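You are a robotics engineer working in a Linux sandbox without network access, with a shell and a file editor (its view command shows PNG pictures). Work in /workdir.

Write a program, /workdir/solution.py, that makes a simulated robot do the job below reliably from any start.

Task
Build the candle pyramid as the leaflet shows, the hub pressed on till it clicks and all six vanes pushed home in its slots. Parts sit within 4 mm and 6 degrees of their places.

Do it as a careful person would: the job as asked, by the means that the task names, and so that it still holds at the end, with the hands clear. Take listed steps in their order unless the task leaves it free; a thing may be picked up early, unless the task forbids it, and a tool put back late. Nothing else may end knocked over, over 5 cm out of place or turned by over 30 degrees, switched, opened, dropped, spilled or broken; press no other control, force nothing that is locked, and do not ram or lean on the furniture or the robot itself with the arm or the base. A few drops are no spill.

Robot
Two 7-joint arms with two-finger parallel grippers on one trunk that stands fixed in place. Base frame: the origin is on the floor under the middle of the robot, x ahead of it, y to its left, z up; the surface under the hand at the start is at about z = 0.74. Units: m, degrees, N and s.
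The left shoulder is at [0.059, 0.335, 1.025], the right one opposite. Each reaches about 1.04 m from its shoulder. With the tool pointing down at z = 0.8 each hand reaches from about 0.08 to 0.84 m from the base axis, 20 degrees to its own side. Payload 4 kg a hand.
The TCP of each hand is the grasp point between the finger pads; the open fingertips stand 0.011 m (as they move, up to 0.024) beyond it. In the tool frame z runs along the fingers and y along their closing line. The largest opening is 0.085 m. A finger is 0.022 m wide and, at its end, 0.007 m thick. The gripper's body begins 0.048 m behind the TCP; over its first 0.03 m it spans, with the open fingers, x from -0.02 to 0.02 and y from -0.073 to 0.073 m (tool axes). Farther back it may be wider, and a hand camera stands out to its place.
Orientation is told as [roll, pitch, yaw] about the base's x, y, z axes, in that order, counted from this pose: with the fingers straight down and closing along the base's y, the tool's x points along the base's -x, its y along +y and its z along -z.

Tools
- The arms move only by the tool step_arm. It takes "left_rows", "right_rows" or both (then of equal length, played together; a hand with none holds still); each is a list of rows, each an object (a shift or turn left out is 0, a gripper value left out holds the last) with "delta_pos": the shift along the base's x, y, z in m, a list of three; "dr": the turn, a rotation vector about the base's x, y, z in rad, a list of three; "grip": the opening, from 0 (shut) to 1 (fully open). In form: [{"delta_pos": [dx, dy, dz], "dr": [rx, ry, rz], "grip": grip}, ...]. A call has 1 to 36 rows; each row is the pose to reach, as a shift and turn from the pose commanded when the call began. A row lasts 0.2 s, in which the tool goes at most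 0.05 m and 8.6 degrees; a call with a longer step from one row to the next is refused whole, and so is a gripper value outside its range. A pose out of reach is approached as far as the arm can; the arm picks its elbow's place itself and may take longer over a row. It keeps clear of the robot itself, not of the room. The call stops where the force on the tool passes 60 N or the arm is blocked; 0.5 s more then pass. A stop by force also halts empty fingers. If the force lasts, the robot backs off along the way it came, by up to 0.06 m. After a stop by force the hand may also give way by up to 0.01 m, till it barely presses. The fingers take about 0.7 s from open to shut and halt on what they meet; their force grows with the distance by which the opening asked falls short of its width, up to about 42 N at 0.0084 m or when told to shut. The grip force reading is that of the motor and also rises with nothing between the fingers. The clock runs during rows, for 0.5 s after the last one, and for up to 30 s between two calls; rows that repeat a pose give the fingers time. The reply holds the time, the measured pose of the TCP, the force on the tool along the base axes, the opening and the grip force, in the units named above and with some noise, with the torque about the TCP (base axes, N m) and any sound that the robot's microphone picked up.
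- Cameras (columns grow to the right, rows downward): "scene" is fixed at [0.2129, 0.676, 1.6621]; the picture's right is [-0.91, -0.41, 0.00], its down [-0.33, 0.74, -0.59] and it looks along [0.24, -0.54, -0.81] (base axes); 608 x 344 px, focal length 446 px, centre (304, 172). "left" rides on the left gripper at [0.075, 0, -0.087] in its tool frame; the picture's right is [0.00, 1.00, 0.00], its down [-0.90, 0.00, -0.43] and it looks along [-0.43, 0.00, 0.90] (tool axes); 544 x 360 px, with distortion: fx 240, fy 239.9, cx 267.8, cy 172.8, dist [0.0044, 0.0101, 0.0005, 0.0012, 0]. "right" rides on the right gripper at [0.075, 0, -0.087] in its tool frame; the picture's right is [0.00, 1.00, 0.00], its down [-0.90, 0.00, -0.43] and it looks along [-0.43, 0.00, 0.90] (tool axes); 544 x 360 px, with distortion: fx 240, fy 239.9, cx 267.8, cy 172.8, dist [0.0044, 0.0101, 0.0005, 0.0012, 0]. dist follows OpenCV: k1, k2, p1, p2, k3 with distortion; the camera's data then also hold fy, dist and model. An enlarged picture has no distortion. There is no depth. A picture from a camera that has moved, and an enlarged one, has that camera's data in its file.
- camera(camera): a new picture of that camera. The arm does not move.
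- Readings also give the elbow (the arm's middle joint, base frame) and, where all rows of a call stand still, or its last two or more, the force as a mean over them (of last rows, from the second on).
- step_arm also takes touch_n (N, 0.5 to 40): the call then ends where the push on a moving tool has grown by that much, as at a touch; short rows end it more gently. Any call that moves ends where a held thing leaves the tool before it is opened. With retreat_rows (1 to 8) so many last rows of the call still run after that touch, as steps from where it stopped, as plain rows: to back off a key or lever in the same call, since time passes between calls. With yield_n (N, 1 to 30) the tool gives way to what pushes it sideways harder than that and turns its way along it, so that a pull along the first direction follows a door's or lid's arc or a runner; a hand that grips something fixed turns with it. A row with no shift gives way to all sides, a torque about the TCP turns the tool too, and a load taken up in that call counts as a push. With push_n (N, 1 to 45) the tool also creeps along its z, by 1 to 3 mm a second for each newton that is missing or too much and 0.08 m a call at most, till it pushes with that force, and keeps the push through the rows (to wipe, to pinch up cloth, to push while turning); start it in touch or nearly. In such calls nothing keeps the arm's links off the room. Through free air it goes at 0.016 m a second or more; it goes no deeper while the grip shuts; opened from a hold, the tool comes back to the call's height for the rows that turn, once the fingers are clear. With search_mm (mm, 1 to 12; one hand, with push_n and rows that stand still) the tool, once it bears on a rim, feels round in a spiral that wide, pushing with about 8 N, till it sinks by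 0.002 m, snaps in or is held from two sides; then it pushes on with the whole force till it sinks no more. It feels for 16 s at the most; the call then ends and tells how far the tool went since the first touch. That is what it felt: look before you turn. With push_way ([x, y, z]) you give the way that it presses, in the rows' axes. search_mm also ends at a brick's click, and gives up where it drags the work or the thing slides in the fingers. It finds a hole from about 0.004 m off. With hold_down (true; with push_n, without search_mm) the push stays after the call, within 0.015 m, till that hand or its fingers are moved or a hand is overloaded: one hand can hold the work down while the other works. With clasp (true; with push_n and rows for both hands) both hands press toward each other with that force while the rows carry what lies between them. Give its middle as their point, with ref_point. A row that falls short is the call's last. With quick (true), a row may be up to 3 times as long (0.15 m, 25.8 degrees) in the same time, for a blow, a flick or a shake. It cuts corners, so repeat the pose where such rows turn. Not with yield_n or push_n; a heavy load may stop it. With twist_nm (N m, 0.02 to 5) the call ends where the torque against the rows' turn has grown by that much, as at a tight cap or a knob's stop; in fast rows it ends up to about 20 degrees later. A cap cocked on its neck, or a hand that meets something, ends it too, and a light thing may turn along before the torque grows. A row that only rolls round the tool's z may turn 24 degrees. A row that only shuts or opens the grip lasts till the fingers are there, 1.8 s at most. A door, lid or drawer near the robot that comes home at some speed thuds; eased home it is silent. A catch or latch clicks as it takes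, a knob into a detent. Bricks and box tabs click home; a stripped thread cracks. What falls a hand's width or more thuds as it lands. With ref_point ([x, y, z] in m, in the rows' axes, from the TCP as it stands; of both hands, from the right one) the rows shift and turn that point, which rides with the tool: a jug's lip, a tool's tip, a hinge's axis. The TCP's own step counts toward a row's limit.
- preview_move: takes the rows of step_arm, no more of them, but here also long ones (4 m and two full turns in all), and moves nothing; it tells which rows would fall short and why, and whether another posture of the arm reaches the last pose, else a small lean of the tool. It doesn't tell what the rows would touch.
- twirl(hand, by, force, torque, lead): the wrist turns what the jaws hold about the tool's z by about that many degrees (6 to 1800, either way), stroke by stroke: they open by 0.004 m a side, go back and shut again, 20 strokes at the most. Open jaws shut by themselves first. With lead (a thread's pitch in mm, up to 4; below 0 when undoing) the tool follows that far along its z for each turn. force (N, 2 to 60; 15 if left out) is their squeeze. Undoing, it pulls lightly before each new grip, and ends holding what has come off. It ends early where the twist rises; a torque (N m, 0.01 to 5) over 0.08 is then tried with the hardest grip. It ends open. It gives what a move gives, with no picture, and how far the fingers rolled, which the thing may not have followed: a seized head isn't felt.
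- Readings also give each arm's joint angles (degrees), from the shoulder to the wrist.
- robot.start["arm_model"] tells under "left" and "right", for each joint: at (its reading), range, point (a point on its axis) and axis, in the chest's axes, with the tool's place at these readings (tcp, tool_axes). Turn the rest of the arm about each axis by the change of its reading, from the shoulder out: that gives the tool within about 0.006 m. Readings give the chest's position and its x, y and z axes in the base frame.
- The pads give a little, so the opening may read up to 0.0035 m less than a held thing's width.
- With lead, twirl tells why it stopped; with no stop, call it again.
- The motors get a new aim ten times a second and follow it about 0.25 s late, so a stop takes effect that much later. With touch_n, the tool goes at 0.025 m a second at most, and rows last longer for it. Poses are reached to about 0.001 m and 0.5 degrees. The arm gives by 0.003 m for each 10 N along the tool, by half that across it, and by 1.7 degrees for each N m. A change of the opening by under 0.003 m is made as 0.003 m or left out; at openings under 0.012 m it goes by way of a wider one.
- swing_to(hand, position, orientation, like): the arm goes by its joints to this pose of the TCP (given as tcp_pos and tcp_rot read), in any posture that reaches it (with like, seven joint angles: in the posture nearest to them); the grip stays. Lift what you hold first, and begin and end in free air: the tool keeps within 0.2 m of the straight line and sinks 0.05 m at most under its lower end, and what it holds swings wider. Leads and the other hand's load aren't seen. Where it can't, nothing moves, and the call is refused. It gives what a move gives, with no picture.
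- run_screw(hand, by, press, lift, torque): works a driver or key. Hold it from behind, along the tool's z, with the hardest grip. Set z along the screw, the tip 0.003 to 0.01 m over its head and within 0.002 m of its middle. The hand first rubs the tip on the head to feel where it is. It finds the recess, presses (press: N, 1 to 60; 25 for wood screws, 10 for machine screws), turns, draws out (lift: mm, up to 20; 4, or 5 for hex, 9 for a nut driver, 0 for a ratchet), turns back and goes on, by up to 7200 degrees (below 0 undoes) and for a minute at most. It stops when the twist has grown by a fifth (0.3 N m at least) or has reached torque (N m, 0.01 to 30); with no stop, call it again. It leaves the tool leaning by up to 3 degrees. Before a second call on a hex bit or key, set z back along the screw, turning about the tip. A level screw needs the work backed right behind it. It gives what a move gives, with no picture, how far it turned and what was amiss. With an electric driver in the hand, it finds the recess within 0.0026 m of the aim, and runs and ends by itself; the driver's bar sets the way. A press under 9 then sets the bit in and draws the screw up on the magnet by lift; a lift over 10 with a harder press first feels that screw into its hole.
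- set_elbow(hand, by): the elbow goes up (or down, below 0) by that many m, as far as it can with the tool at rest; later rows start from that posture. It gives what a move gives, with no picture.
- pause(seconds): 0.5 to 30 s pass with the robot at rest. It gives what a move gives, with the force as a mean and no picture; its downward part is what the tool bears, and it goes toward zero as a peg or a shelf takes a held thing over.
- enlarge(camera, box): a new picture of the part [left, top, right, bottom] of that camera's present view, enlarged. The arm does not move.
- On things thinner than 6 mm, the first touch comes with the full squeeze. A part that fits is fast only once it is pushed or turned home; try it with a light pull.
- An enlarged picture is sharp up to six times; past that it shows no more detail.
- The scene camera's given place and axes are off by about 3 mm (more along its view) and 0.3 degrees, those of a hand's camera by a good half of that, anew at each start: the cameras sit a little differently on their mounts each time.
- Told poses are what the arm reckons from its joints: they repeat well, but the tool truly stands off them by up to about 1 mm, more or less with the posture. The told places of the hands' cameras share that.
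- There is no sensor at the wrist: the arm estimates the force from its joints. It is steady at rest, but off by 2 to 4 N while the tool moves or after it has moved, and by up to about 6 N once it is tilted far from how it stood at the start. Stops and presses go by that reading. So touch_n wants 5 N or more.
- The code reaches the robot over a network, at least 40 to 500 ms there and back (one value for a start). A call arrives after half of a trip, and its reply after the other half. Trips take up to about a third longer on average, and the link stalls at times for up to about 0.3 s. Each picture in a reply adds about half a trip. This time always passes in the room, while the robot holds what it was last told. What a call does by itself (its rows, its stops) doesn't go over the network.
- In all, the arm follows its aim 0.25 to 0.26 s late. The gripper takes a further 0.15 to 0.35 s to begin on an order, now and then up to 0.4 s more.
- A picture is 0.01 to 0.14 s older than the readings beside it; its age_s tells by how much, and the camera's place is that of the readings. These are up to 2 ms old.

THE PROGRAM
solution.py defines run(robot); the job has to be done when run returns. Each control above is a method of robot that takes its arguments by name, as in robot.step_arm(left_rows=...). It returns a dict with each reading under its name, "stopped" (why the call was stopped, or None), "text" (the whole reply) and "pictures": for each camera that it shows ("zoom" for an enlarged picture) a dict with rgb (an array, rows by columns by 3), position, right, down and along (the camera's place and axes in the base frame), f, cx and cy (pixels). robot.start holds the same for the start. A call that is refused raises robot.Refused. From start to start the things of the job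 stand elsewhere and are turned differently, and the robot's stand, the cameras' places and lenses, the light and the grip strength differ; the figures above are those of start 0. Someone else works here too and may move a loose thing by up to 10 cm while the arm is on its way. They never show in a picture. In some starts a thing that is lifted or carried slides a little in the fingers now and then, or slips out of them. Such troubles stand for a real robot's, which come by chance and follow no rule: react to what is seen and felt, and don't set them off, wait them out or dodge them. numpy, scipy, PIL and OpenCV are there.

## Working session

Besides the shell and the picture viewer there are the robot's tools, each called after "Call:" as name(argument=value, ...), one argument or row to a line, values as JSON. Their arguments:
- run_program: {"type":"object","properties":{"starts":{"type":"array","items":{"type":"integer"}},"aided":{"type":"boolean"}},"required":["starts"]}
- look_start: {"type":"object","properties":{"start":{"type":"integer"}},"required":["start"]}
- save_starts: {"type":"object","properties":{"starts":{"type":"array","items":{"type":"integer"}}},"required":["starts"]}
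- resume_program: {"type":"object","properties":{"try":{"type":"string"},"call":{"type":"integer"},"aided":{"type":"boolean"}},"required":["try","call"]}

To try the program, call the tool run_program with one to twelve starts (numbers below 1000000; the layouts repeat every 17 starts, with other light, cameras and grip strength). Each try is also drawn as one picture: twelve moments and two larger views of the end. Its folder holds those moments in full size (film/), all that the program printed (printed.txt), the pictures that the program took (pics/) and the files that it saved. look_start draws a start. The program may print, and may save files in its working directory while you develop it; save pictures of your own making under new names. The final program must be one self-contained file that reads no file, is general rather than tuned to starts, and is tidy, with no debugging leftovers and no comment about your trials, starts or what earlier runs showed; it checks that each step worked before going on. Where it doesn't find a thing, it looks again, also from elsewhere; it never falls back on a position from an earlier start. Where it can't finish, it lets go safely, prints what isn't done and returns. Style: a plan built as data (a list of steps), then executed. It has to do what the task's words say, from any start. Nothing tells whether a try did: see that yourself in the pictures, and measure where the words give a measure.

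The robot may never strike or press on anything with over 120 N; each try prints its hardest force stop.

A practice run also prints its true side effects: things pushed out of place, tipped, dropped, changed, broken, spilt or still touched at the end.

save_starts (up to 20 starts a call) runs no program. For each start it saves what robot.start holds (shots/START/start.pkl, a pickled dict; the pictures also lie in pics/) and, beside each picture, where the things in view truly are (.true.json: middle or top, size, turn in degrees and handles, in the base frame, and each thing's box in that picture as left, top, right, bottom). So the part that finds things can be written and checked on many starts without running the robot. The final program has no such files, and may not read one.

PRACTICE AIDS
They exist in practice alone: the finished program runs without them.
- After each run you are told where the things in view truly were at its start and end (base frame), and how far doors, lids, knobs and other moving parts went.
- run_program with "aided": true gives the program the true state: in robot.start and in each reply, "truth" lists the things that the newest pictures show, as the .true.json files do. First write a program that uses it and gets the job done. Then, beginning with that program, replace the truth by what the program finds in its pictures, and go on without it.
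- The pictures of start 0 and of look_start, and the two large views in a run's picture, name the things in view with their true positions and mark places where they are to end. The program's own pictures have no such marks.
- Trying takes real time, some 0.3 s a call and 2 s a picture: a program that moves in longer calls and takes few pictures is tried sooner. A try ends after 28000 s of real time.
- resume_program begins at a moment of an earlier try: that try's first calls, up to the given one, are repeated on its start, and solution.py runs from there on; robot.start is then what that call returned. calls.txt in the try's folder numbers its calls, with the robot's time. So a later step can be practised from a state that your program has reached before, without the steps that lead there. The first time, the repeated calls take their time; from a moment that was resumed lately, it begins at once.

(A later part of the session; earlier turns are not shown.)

Call:
run_program(
  starts=[99,100,101,103,104,105,106,107,108,110,113,115],
)

```text
start 99: the program ran to its end; ended at 1659 s after 1039 calls; force stops 0; side effects: none; picture: runs/046_start99/film.png
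truly, at the start (base frame, m): pyramid base middle [0.52, -0.03, 0.758], turned 4.0 degrees; pyramid turntable middle [0.592, 0.404, 0.844], turned 26.0 degrees; skep figure middle [0.515, 0.275, 0.778], turned -92.0 degrees; turned post middle [0.415, 0.405, 0.844], turned -92.0 degrees; beeswax candle middle [0.33, 0.408, 0.79], turned -92.0 degrees; turned post middle [0.412, 0.341, 0.844], turned -92.0 degrees; beeswax candle middle [0.327, 0.344, 0.79], turned -92.0 degrees; turned post middle [0.41, 0.277, 0.844], turned -92.0 degrees; beeswax candle middle [0.325, 0.28, 0.79], turned -92.0 degrees; turned post middle [0.407, 0.213, 0.844], turned -92.0 degrees; beeswax candle middle [0.322, 0.216, 0.79], turned -92.0 degrees; pyramid cross middle [0.488, -0.358, 0.77], turned -87.0 degrees; pyramid vane middle [0.384, -0.262, 0.771], turned -87.0 degrees; pyramid vane middle [0.391, -0.387, 0.771], turned -87.0 degrees; pyramid vane middle [0.337, -0.265, 0.771], turned -87.0 degrees; pyramid vane middle [0.344, -0.389, 0.771], turned -87.0 degrees
truly, at the end (base frame, m): pyramid base middle [0.522, -0.029, 0.758], turned 4.0 degrees; pyramid turntable middle [0.522, -0.03, 0.862], turned -176.0 degrees; skep figure middle [0.492, -0.031, 0.805], turned 53.0 degrees; apple tree figure middle [0.552, -0.028, 0.815], turned 35.0 degrees; turned post middle [0.526, -0.097, 0.845], turned -101.0 degrees; beeswax candle middle [0.58, 0.038, 0.793], turned -41.0 degrees; turned post middle [0.454, -0.034, 0.845], turned -102.0 degrees; beeswax candle middle [0.455, 0.03, 0.793], turned 19.0 degrees; turned post middle [0.518, 0.039, 0.845], turned -131.0 degrees; beeswax candle middle [0.463, -0.097, 0.793], turned -117.0 degrees; turned post middle [0.59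, -0.025, 0.845], turned -57.0 degrees; beeswax candle middle [0.589, -0.088, 0.793], turned -86.0 degrees; pyramid cross middle [0.522, -0.03, 0.925], turned -86.0 degrees; pyramid vane middle [0.55, 0.031, 0.961], turned 65.0 degrees; pyramid vane middle [0.588, -0.024, 0.961], turned 5.0 degrees; pyramid vane middle [0.494, -0.09, 0.961], turned -115.0 degrees

start 100: the program ran to its end; ended at 1618 s after 923 calls; force stops 0; side effects: none; picture: runs/046_start100/film.png
truly, at the start (base frame, m): pyramid base middle [0.544, 0.031, 0.758], turned -87.0 degrees; pyramid turntable middle [0.683, 0.423, 0.844], turned -91.0 degrees; skep figure middle [0.357, 0.044, 0.762], turned -148.0 degrees; apple tree figure middle [0.36, 0.105, 0.773], turned -12.0 degrees; turned post middle [0.495, 0.45, 0.844], turned -103.0 degrees; beeswax candle middle [0.413, 0.47, 0.79], turned -103.0 degrees; turned post middle [0.481, 0.388, 0.844], turned -103.0 degrees; beeswax candle middle [0.398, 0.407, 0.79], turned -103.0 degrees; turned post middle [0.466, 0.326, 0.844], turned -103.0 degrees; beeswax candle middle [0.383, 0.345, 0.79], turned -103.0 degrees; turned post middle [0.451, 0.263, 0.844], turned -103.0 degrees; beeswax candle middle [0.368, 0.283, 0.79], turned -103.0 degrees; pyramid cross middle [0.559, -0.301, 0.77], turned -81.0 degrees; pyramid vane middle [0.446, -0.216, 0.771], turned -81.0 degrees; pyramid vane middle [0.466, -0.339, 0.771], turned -81.0 degrees; pyramid vane middle [0.4, -0.223, 0.771], turned -81.0 degrees
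truly, at the end (base frame, m): pyramid base middle [0.547, 0.031, 0.758], turned -87.0 degrees; pyramid turntable middle [0.547, 0.031, 0.862], turned -176.0 degrees; skep figure middle [0.517, 0.029, 0.805], turned 87.0 degrees; apple tree figure middle [0.577, 0.033, 0.815], turned -50.0 degrees; turned post middle [0.614, 0.035, 0.845], turned -162.0 degrees; beeswax candle middle [0.607, 0.098, 0.793], turned -57.0 degrees; turned post middle [0.55, -0.037, 0.845], turned -163.0 degrees; beeswax candle middle [0.487, -0.036, 0.793], turned 109.0 degrees; turned post middle [0.543, 0.099, 0.845], turned -147.0 degrees; beeswax candle middle [0.48, 0.09, 0.793], turned 3.0 degrees; turned post middle [0.479, 0.027, 0.845], turned -54.0 degrees; beeswax candle middle [0.613, -0.028, 0.793], turned -102.0 degrees; pyramid cross middle [0.547, 0.031, 0.926], turned -87.0 degrees; pyramid vane middle [0.577, 0.09, 0.961], turned 63.0 degrees; pyramid vane middle [0.51, 0.086, 0.961], turned 123.0 degrees; pyramid vane middle [0.517, -0.029, 0.961], turned -117.0 degrees

start 101: the program ran to its end; ended at 1579 s after 1066 calls; force stops 0; side effects: none; picture: runs/046_start101/film.png
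truly, at the start (base frame, m): pyramid base middle [0.561, 0.065, 0.758], turned 4.0 degrees; pyramid turntable middle [0.559, 0.443, 0.861], turned -84.0 degrees; skep figure middle [0.646, 0.406, 0.762], turned 60.0 degrees; apple tree figure middle [0.498, 0.526, 0.773], turned 54.0 degrees; turned post middle [0.451, 0.464, 0.844], turned -84.0 degrees; beeswax candle middle [0.367, 0.456, 0.79], turned -84.0 degrees; turned post middle [0.458, 0.4, 0.844], turned -84.0 degrees; beeswax candle middle [0.373, 0.392, 0.79], turned -84.0 degrees; turned post middle [0.464, 0.337, 0.844], turned -84.0 degrees; beeswax candle middle [0.379, 0.328, 0.79], turned -84.0 degrees; turned post middle [0.47, 0.273, 0.844], turned -84.0 degrees; beeswax candle middle [0.386, 0.265, 0.79], turned -84.0 degrees; pyramid cross middle [0.536, -0.312, 0.77], turned -103.0 degrees; pyramid vane middle [0.463, -0.19, 0.771], turned -103.0 degrees; pyramid vane middle [0.435, -0.312, 0.771], turned -103.0 degrees; pyramid vane middle [0.418, -0.18, 0.771], turned -103.0 degrees
truly, at the end (base frame, m): pyramid base middle [0.564, 0.065, 0.758], turned 4.0 degrees; pyramid turntable middle [0.564, 0.065, 0.862], turned -175.0 degrees; skep figure middle [0.534, 0.063, 0.805], turned 77.0 degrees; apple tree figure middle [0.594, 0.067, 0.815], turned -93.0 degrees; turned post middle [0.568, -0.003, 0.845], turned -129.0 degrees; beeswax candle middle [0.623, 0.132, 0.793], turned -41.0 degrees; turned post middle [0.496, 0.061, 0.845], turned -25.0 degrees; beeswax candle middle [0.497, 0.125, 0.793], turned 18.0 degrees; turned post middle [0.56, 0.133, 0.845], turned -115.0 degrees; beeswax candle middle [0.505, -0.002, 0.793], turned 145.0 degrees; turned post middle [0.632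, 0.069, 0.845], turned 6.0 degrees; beeswax candle middle [0.63, 0.007, 0.793], turned -57.0 degrees; pyramid cross middle [0.564, 0.065, 0.925], turned -86.0 degrees; pyramid vane middle [0.593, 0.125, 0.961], turned 64.0 degrees; pyramid vane middle [0.527, 0.121, 0.961], turned 124.0 degrees; pyramid vane middle [0.63, 0.07, 0.961], turned 4.0 degrees

start 103: the program ran to its end; ended at 1433 s after 898 calls; force stops 0; side effects: none; picture: runs/046_start103/film.png
truly, at the start (base frame, m): pyramid base middle [0.468, 0.0, 0.758], turned 96.0 degrees; pyramid turntable middle [0.466, 0.531, 0.844], turned 72.0 degrees; skep figure middle [0.561, 0.483, 0.762], turned -39.0 degrees; apple tree figure middle [0.636, 0.288, 0.773], turned -115.0 degrees; turned post middle [0.463, 0.435, 0.844], turned -96.0 degrees; beeswax candle middle [0.378, 0.444, 0.79], turned -96.0 degrees; turned post middle [0.456, 0.371, 0.844], turned -96.0 degrees; beeswax candle middle [0.372, 0.38, 0.79], turned -96.0 degrees; turned post middle [0.449, 0.308, 0.844], turned -96.0 degrees; beeswax candle middle [0.365, 0.317, 0.79], turned -96.0 degrees; turned post middle [0.442, 0.244, 0.844], turned -96.0 degrees; beeswax candle middle [0.358, 0.253, 0.79], turned -96.0 degrees; pyramid cross middle [0.472, -0.325, 0.77], turned -81.0 degrees; pyramid vane middle [0.359, -0.24, 0.771], turned -81.0 degrees; pyramid vane middle [0.379, -0.364, 0.771], turned -81.0 degrees; pyramid vane middle [0.313, -0.247, 0.771], turned -81.0 degrees
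truly, at the end (base frame, m): pyramid base middle [0.469, 0.001, 0.758], turned 96.0 degrees; pyramid turntable middle [0.47, 0.001, 0.862], turned 6.0 degrees; skep figure middle [0.44, -0.001, 0.805], turned 65.0 degrees; apple tree figure middle [0.5, 0.005, 0.815], turned 26.0 degrees; turned post middle [0.537, 0.009, 0.845], turned 7.0 degrees; beeswax candle middle [0.525, 0.071, 0.793], turned -38.0 degrees; turned post middle [0.477, -0.066, 0.845], turned 157.0 degrees; beeswax candle middle [0.415, -0.067, 0.793], turned 112.0 degrees; turned post middle [0.402, -0.006, 0.845], turned -39.0 degrees; beeswax candle middle [0.4, 0.057, 0.793], turned 22.0 degrees; turned post middle [0.462, 0.069, 0.845], turned -68.0 degrees; beeswax candle middle [0.539, -0.054, 0.793], turned -101.0 degrees; pyramid cross middle [0.47, 0.002, 0.925], turned -84.0 degrees; pyramid vane middle [0.404, -0.006, 0.961], turned -174.0 degrees; pyramid vane middle [0.443, -0.06, 0.961], turned -114.0 degrees; pyramid vane middle [0.536, 0.009, 0.961], turned 6.0 degrees

start 104: the program ran to its end; ended at 1348 s after 914 calls; force stops 0; side effects: none; picture: runs/046_start104/film.png
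truly, at the start (base frame, m): pyramid base middle [0.527, 0.069, 0.758], turned -88.0 degrees; pyramid turntable middle [0.712, 0.463, 0.838], turned 104.0 degrees; skep figure middle [0.362, 0.06, 0.762], turned 31.0 degrees; apple tree figure middle [0.294, 0.235, 0.773], turned 35.0 degrees; turned post middle [0.5, 0.476, 0.844], turned -85.0 degrees; beeswax candle middle [0.415, 0.468, 0.79], turned -85.0 degrees; turned post middle [0.506, 0.412, 0.844], turned -85.0 degrees; beeswax candle middle [0.421, 0.404, 0.79], turned -85.0 degrees; turned post middle [0.512, 0.348, 0.844], turned -85.0 degrees; beeswax candle middle [0.427, 0.341, 0.79], turned -85.0 degrees; turned post middle [0.518, 0.285, 0.844], turned -85.0 degrees; beeswax candle middle [0.433, 0.277, 0.79], turned -85.0 degrees; pyramid cross middle [0.515, -0.266, 0.77], turned -92.0 degrees; pyramid vane middle [0.421, -0.161, 0.771], turned -92.0 degrees; pyramid vane middle [0.416, -0.286, 0.771], turned -92.0 degrees; pyramid vane middle [0.374, -0.159, 0.771], turned -92.0 degrees
truly, at the end (base frame, m): pyramid base middle [0.529, 0.07, 0.758], turned -88.0 degrees; pyramid turntable middle [0.529, 0.07, 0.862], turned 4.0 degrees; skep figure middle [0.559, 0.072, 0.805], turned 32.0 degrees; apple tree figure middle [0.5, 0.068, 0.815], turned -96.0 degrees; turned post middle [0.597, 0.072, 0.845], turned -102.0 degrees; beeswax candle middle [0.59, 0.135, 0.793], turned -42.0 degrees; turned post middle [0.527, 0.138, 0.845], turned -117.0 degrees; beeswax candle middle [0.468, 0.005, 0.793], turned 122.0 degrees; turned post middle [0.461, 0.068, 0.845], turned -27.0 degrees; beeswax candle middle [0.464, 0.131, 0.793], turned 32.0 degrees; turned post middle [0.532,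 0.002, 0.845], turned -87.0 degrees; beeswax candle middle [0.595, 0.01, 0.793], turned -73.0 degrees; pyramid cross middle [0.529, 0.069, 0.925], turned -88.0 degrees; pyramid vane middle [0.494, 0.126, 0.961], turned 122.0 degrees; pyramid vane middle [0.462, 0.067, 0.961], turned -178.0 degrees; pyramid vane middle [0.596, 0.072, 0.961], turned 2.0 degrees

start 105: the program ran to its end; ended at 1822 s after 998 calls; force stops 1, the hardest at 60 N; side effects: none; picture: runs/046_start105/film.png
truly, at the start (base frame, m): pyramid base middle [0.495, 0.006, 0.758], turned -77.0 degrees; pyramid turntable middle [0.473, 0.504, 0.844], turned -161.0 degrees; skep figure middle [0.261, 0.115, 0.762], turned -126.0 degrees; apple tree figure middle [0.555, 0.347, 0.767], turned -42.0 degrees; turned post middle [0.419, 0.419, 0.844], turned -94.0 degrees; beeswax candle middle [0.334, 0.425, 0.79], turned -94.0 degrees; turned post middle [0.414, 0.355, 0.844], turned -94.0 degrees; beeswax candle middle [0.329, 0.361, 0.79], turned -94.0 degrees; turned post middle [0.409, 0.291, 0.844], turned -94.0 degrees; beeswax candle middle [0.325, 0.297, 0.79], turned -94.0 degrees; turned post middle [0.405, 0.227, 0.844], turned -94.0 degrees; beeswax candle middle [0.32, 0.233, 0.79], turned -94.0 degrees; pyramid cross middle [0.465, -0.389, 0.77], turned -113.0 degrees; pyramid vane middle [0.415, -0.257, 0.771], turned -113.0 degrees; pyramid vane middle [0.366, -0.373, 0.771], turned -113.0 degrees; pyramid vane middle [0.371, -0.239, 0.771], turned -113.0 degrees
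truly, at the end (base frame, m): pyramid base middle [0.496, 0.005, 0.758], turned -77.0 degrees; pyramid turntable middle [0.497, 0.005, 0.862], turned -152.0 degrees; skep figure middle [0.523, 0.019, 0.805], turned -77.0 degrees; apple tree figure middle [0.473, -0.015, 0.816], turned 152.0 degrees; turned post middle [0.562, 0.021, 0.845], turned -78.0 degrees; beeswax candle middle [0.543, 0.081, 0.793], turned -32.0 degrees; turned post middle [0.481, 0.071, 0.845], turned -91.0 degrees; beeswax candle middle [0.45, -0.071, 0.793], turned 153.0 degrees; turned post middle [0.43, -0.011, 0.845], turned -62.0 degrees; beeswax candle middle [0.42, 0.052, 0.793], turned 88.0 degrees; turned post middle [0.512, -0.061, 0.845], turned -64.0 degrees; beeswax candle middle [0.573, -0.041, 0.793], turned -92.0 degrees; pyramid cross middle [0.496, 0.005, 0.926], turned -77.0 degrees; pyramid vane middle [0.556, 0.035, 0.961], turned 26.0 degrees; pyramid vane middle [0.552, -0.032, 0.961], turned -34.0 degrees; pyramid vane middle [0.493, -0.062, 0.961], turned -94.0 degrees
Given up: no grasp of the vane is free.
Not done: 1 x vane

start 106: the program ran to its end; ended at 1488 s after 900 calls; force stops 0; side effects: none; picture: runs/046_start106/film.png
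truly, at the start (base frame, m): pyramid base middle [0.364, -0.021, 0.758], turned 4.0 degrees; pyramid turntable middle [0.528, 0.497, 0.838], turned 178.0 degrees; skep figure middle [0.461, 0.327, 0.777], turned 151.0 degrees; apple tree figure middle [0.578, 0.134, 0.773], turned 6.0 degrees; turned post middle [0.379, 0.407, 0.844], turned -89.0 degrees; beeswax candle middle [0.294, 0.405, 0.79], turned -89.0 degrees; turned post middle [0.381, 0.343, 0.844], turned -89.0 degrees; beeswax candle middle [0.296, 0.341, 0.79], turned -89.0 degrees; turned post middle [0.382, 0.279, 0.844], turned -89.0 degrees; beeswax candle middle [0.297, 0.277, 0.79], turned -89.0 degrees; turned post middle [0.384, 0.215, 0.844], turned -89.0 degrees; beeswax candle middle [0.299, 0.213, 0.79], turned -89.0 degrees; pyramid cross middle [0.546, -0.364, 0.77], turned -93.0 degrees; pyramid vane middle [0.454, -0.258, 0.771], turned -93.0 degrees; pyramid vane middle [0.447, -0.383, 0.771], turned -93.0 degrees; pyramid vane middle [0.407, -0.256, 0.771], turned -93.0 degrees
truly, at the end (base frame, m): pyramid base middle [0.365, -0.018, 0.758], turned 4.0 degrees; pyramid turntable middle [0.365, -0.018, 0.862], turned 6.0 degrees; skep figure middle [0.336, -0.021, 0.805], turned 102.0 degrees; apple tree figure middle [0.395, -0.015, 0.815], turned -100.0 degrees; turned post middle [0.37, -0.086, 0.845], turned -179.0 degrees; beeswax candle middle [0.307, -0.085, 0.793], turned 108.0 degrees; turned post middle [0.297, -0.023, 0.845], turned -71.0 degrees; beeswax candle middle [0.298, 0.04, 0.793], turned 64.0 degrees; turned post middle [0.36, 0.049, 0.845], turned -56.0 degrees; beeswax candle middle [0.424, 0.049, 0.793], turned -26.0 degrees; turned post middle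 [0.433, -0.014, 0.845], turned -56.0 degrees; beeswax candle middle [0.432, -0.077, 0.793], turned -56.0 degrees; pyramid cross middle [0.366, -0.018, 0.926], turned -86.0 degrees; pyramid vane middle [0.299, -0.023, 0.961], turned -176.0 degrees; pyramid vane middle [0.328, 0.038, 0.961], turned 124.0 degrees; pyramid vane middle [0.403, -0.073, 0.961], turned -56.0 degrees

start 107: the program ran to its end; ended at 1294 s after 878 calls; force stops 0; side effects: none; picture: runs/046_start107/film.png
truly, at the start (base frame, m): pyramid base middle [0.403, -0.027, 0.758], turned 180.0 degrees; pyramid turntable middle [0.456, 0.428, 0.844], turned 12.0 degrees; skep figure middle [0.55, 0.136, 0.777], turned -61.0 degrees; apple tree figure middle [0.346, 0.418, 0.773], turned -105.0 degrees; turned post middle [0.419, 0.338, 0.844], turned -91.0 degrees; beeswax candle middle [0.334, 0.34, 0.79], turned -91.0 degrees; turned post middle [0.418, 0.274, 0.844], turned -91.0 degrees; beeswax candle middle [0.333, 0.276, 0.79], turned -91.0 degrees; turned post middle [0.417, 0.21, 0.844], turned -91.0 degrees; beeswax candle middle [0.332, 0.212, 0.79], turned -91.0 degrees; turned post middle [0.416, 0.147, 0.844], turned -91.0 degrees; beeswax candle middle [0.331, 0.148, 0.79], turned -91.0 degrees; pyramid cross middle [0.498, -0.35, 0.77], turned -81.0 degrees; pyramid vane middle [0.385, -0.264, 0.771], turned -81.0 degrees; pyramid vane middle [0.404, -0.388, 0.771], turned -81.0 degrees; pyramid vane middle [0.339, -0.271, 0.771], turned -81.0 degrees
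truly, at the end (base frame, m): pyramid base middle [0.403, -0.026, 0.758], turned 180.0 degrees; pyramid turntable middle [0.403, -0.026, 0.862], turned 1.0 degrees; skep figure middle [0.373, -0.026, 0.805], turned 90.0 degrees; apple tree figure middle [0.433, -0.026, 0.815], turned -106.0 degrees; turned post middle [0.336, -0.026, 0.845], turned -90.0 degrees; beeswax candle middle [0.34, -0.089, 0.793], turned 120.0 degrees; turned post middle [0.403, -0.094, 0.845], turned -135.0 degrees; beeswax candle middle [0.34, 0.037, 0.793], turned 75.0 degrees; turned post middle [0.404, 0.042, 0.845], turned -61.0 degrees; beeswax candle middle [0.466, -0.089, 0.793], turned -42.0 degrees; turned post middle [0.471, -0.026, 0.845], turned -60.0 degrees; beeswax candle middle [0.467, 0.037, 0.793], turned -30.0 degrees; pyramid cross middle [0.403, -0.026, 0.925], turned -90.0 degrees; pyramid vane middle [0.47, -0.028, 0.961], turned -2.0 degrees; pyramid vane middle [0.435, -0.084, 0.961], turned -62.0 degrees; pyramid vane middle [0.337, -0.024, 0.961], turned 178.0 degrees

start 108: the program ran to its end; ended at 1636 s after 901 calls; force stops 0; side effects: none; picture: runs/046_start108/film.png
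truly, at the start (base frame, m): pyramid base middle [0.529, -0.121, 0.758], turned -99.0 degrees; pyramid turntable middle [0.619, 0.348, 0.844], turned 111.0 degrees; skep figure middle [0.282, 0.125, 0.753], turned 63.0 degrees; apple tree figure middle [0.299, 0.035, 0.773], turned -37.0 degrees; turned post middle [0.428, 0.317, 0.844], turned -85.0 degrees; beeswax candle middle [0.343, 0.31, 0.79], turned -85.0 degrees; turned post middle [0.433, 0.253, 0.844], turned -85.0 degrees; beeswax candle middle [0.348, 0.246, 0.79], turned -85.0 degrees; turned post middle [0.438, 0.189, 0.844], turned -85.0 degrees; beeswax candle middle [0.354, 0.182, 0.79], turned -85.0 degrees; turned post middle [0.444, 0.126, 0.844], turned -85.0 degrees; beeswax candle middle [0.359, 0.119, 0.79], turned -85.0 degrees; pyramid cross middle [0.601, -0.451, 0.77], turned -92.0 degrees; pyramid vane middle [0.506, -0.346, 0.771], turned -92.0 degrees; pyramid vane middle [0.502, -0.471, 0.771], turned -92.0 degrees; pyramid vane middle [0.459, -0.345, 0.771], turned -92.0 degrees
truly, at the end (base frame, m): pyramid base middle [0.531, -0.121, 0.758], turned -99.0 degrees; pyramid turntable middle [0.531, -0.12, 0.862], turned 173.0 degrees; skep figure middle [0.501, -0.116, 0.805], turned 26.0 degrees; apple tree figure middle [0.561, -0.124, 0.815], turned 10.0 degrees; turned post middle [0.464, -0.11, 0.845], turned -54.0 degrees; beeswax candle middle [0.459, -0.173, 0.793], turned -115.0 degrees; turned post middle [0.52, -0.188, 0.845], turned -85.0 degrees; beeswax candle middle [0.479, -0.048, 0.793], turned 36.0 degrees; turned post middle [0.542, -0.054, 0.845], turned -24.0 degrees; beeswax candle middle [0.583, -0.193, 0.793], turned -84.0 degrees; turned post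 middle [0.598, -0.132, 0.845], turned -144.0 degrees; beeswax candle middle [0.604, -0.069, 0.793], turned -25.0 degrees; pyramid cross middle [0.532, -0.121, 0.926], turned -99.0 degrees; pyramid vane middle [0.596, -0.131, 0.961], turned -9.0 degrees; pyramid vane middle [0.554, -0.183, 0.961], turned -69.0 degrees; pyramid vane middle [0.489, -0.172, 0.961], turned -129.0 degrees

start 110: the program ran to its end; ended at 1369 s after 848 calls; force stops 0; side effects: none; picture: runs/046_start110/film.png
truly, at the start (base frame, m): pyramid base middle [0.497, 0.001, 0.758], turned -88.0 degrees; pyramid turntable middle [0.659, 0.404, 0.844], turned 149.0 degrees; skep figure middle [0.696, 0.275, 0.753], turned 91.0 degrees; apple tree figure middle [0.6, 0.142, 0.752], turned 144.0 degrees; turned post middle [0.472, 0.387, 0.844], turned -80.0 degrees; beeswax candle middle [0.388, 0.373, 0.79], turned -80.0 degrees; turned post middle [0.483, 0.324, 0.844], turned -80.0 degrees; beeswax candle middle [0.399, 0.31, 0.79], turned -80.0 degrees; turned post middle [0.494, 0.261, 0.844], turned -80.0 degrees; beeswax candle middle [0.41, 0.247, 0.79], turned -80.0 degrees; turned post middle [0.504, 0.198, 0.844], turned -80.0 degrees; beeswax candle middle [0.42, 0.183, 0.79], turned -80.0 degrees; pyramid cross middle [0.581, -0.33, 0.77], turned -73.0 degrees; pyramid vane middle [0.458, -0.261, 0.771], turned -73.0 degrees; pyramid vane middle [0.494, -0.38, 0.771], turned -73.0 degrees; pyramid vane middle [0.413, -0.274, 0.771], turned -73.0 degrees
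truly, at the end (base frame, m): pyramid base middle [0.498, 0.001, 0.758], turned -88.0 degrees; pyramid turntable middle [0.498, 0.001, 0.862], turned -86.0 degrees; skep figure middle [0.496, 0.031, 0.805], turned 26.0 degrees; apple tree figure middle [0.5, -0.03, 0.815], turned -77.0 degrees; turned post middle [0.43, -0.001, 0.845], turned -74.0 degrees; beeswax candle middle [0.433, 0.062, 0.793], turned 32.0 degrees; turned post middle [0.496, 0.069, 0.845], turned -89.0 degrees; beeswax candle middle [0.437, -0.064, 0.793], turned 122.0 degrees; turned post middle [0.5, -0.067, 0.845], turned -73.0 degrees; beeswax candle middle [0.559, 0.066, 0.793], turned -13.0 degrees; turned post middle [0.566, 0.003, 0.845], turned -28.0 degrees; beeswax candle middle [0.562, -0.06, 0.793], turned -58.0 degrees; pyramid cross middle [0.498, 0.001, 0.925], turned -88.0 degrees; pyramid vane middle [0.554, 0.036, 0.961], turned 32.0 degrees; pyramid vane middle [0.557, -0.03, 0.96], turned -28.0 degrees; pyramid vane middle [0.496, 0.068, 0.962], turned 91.0 degrees

start 113: the program ran to its end; ended at 1529 s after 948 calls; force stops 0; side effects: none; picture: runs/046_start113/film.png
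truly, at the start (base frame, m): pyramid base middle [0.538, -0.015, 0.758], turned -97.0 degrees; pyramid turntable middle [0.656, 0.431, 0.859], turned -107.0 degrees; skep figure middle [0.302, 0.394, 0.753], turned -119.0 degrees; apple tree figure middle [0.576, 0.105, 0.752], turned -92.0 degrees; turned post middle [0.493, 0.421, 0.844], turned -98.0 degrees; beeswax candle middle [0.409, 0.433, 0.79], turned -98.0 degrees; turned post middle [0.484, 0.357, 0.844], turned -98.0 degrees; beeswax candle middle [0.4, 0.37, 0.79], turned -98.0 degrees; turned post middle [0.474, 0.294, 0.844], turned -98.0 degrees; beeswax candle middle [0.39, 0.306, 0.79], turned -98.0 degrees; turned post middle [0.465, 0.231, 0.844], turned -98.0 degrees; beeswax candle middle [0.381, 0.243, 0.79], turned -98.0 degrees; pyramid cross middle [0.5, -0.335, 0.77], turned -91.0 degrees; pyramid vane middle [0.405, -0.231, 0.771], turned -91.0 degrees; pyramid vane middle [0.402, -0.356, 0.771], turned -91.0 degrees; pyramid vane middle [0.358, -0.23, 0.771], turned -91.0 degrees
truly, at the end (base frame, m): pyramid base middle [0.539, -0.015, 0.758], turned -97.0 degrees; pyramid turntable middle [0.54, -0.016, 0.862], turned 176.0 degrees; skep figure middle [0.51, -0.013, 0.805], turned -44.0 degrees; apple tree figure middle [0.57, -0.018, 0.815], turned -54.0 degrees; turned post middle [0.607, -0.023, 0.845], turned -142.0 degrees; beeswax candle middle [0.609, 0.04, 0.793], turned -52.0 degrees; turned post middle [0.548, 0.052, 0.845], turned -37.0 degrees; beeswax candle middle [0.484, 0.054, 0.793], turned 9.0 degrees; turned post middle [0.472, -0.007, 0.845], turned -81.0 degrees; beeswax candle middle [0.47, -0.071, 0.793], turned 99.0 degrees; turned post middle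 [0.532, -0.083, 0.845], turned -123.0 degrees; beeswax candle middle [0.595, -0.085, 0.793], turned -97.0 degrees; pyramid cross middle [0.541, -0.016, 0.926], turned -97.0 degrees; pyramid vane middle [0.579, 0.038, 0.961], turned 53.0 degrees; pyramid vane middle [0.513, 0.045, 0.961], turned 113.0 degrees; pyramid vane middle [0.5, -0.069, 0.961], turned -127.0 degrees

start 115: the program ran to its end; ended at 1784 s after 1025 calls; force stops 0; side effects: none; picture: runs/046_start115/film.png
truly, at the start (base frame, m): pyramid base middle [0.417, -0.049, 0.758], turned 8.0 degrees; pyramid turntable middle [0.505, 0.381, 0.844], turned 126.0 degrees; skep figure middle [0.45, 0.228, 0.777], turned -35.0 degrees; apple tree figure middle [0.364, 0.4, 0.773], turned 89.0 degrees; turned post middle [0.405, 0.336, 0.844], turned -90.0 degrees; beeswax candle middle [0.32, 0.336, 0.79], turned -90.0 degrees; turned post middle [0.405, 0.272, 0.844], turned -90.0 degrees; beeswax candle middle [0.32, 0.272, 0.79], turned -90.0 degrees; turned post middle [0.405, 0.208, 0.844], turned -90.0 degrees; beeswax candle middle [0.32, 0.208, 0.79], turned -90.0 degrees; turned post middle [0.405, 0.144, 0.844], turned -90.0 degrees; beeswax candle middle [0.32, 0.144, 0.79], turned -90.0 degrees; pyramid cross middle [0.462, -0.437, 0.77], turned -112.0 degrees; pyramid vane middle [0.41, -0.306, 0.771], turned -112.0 degrees; pyramid vane middle [0.363, -0.422, 0.771], turned -112.0 degrees; pyramid vane middle [0.366, -0.289, 0.771], turned -112.0 degrees
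truly, at the end (base frame, m): pyramid base middle [0.418, -0.049, 0.758], turned 8.0 degrees; pyramid turntable middle [0.418, -0.049, 0.862], turned 98.0 degrees; skep figure middle [0.422, -0.078, 0.805], turned -134.0 degrees; apple tree figure middle [0.413, -0.019, 0.815], turned 113.0 degrees; turned post middle [0.35, -0.058, 0.845], turned -87.0 degrees; beeswax candle middle [0.347, 0.004, 0.793], turned 68.0 degrees; turned post middle [0.408, 0.019, 0.845], turned -96.0 degrees; beeswax candle middle [0.364, -0.12, 0.793], turned 144.0 degrees; turned post middle [0.428, -0.116, 0.845], turned -67.0 degrees; beeswax candle middle [0.472, 0.022, 0.793], turned -7.0 degrees; turned post middle [0.485, -0.039, 0.845], turned -52.0 degrees; beeswax candle middle [0.489, -0.102, 0.793], turned -49.0 degrees; pyramid cross middle [0.419, -0.049, 0.926], turned -82.0 degrees; pyramid vane middle [0.479, -0.073, 0.961], turned -22.0 degrees; pyramid vane middle [0.427, -0.115, 0.961], turned -82.0 degrees; pyramid vane middle [0.408, 0.017, 0.961], turned 98.0 degrees
```

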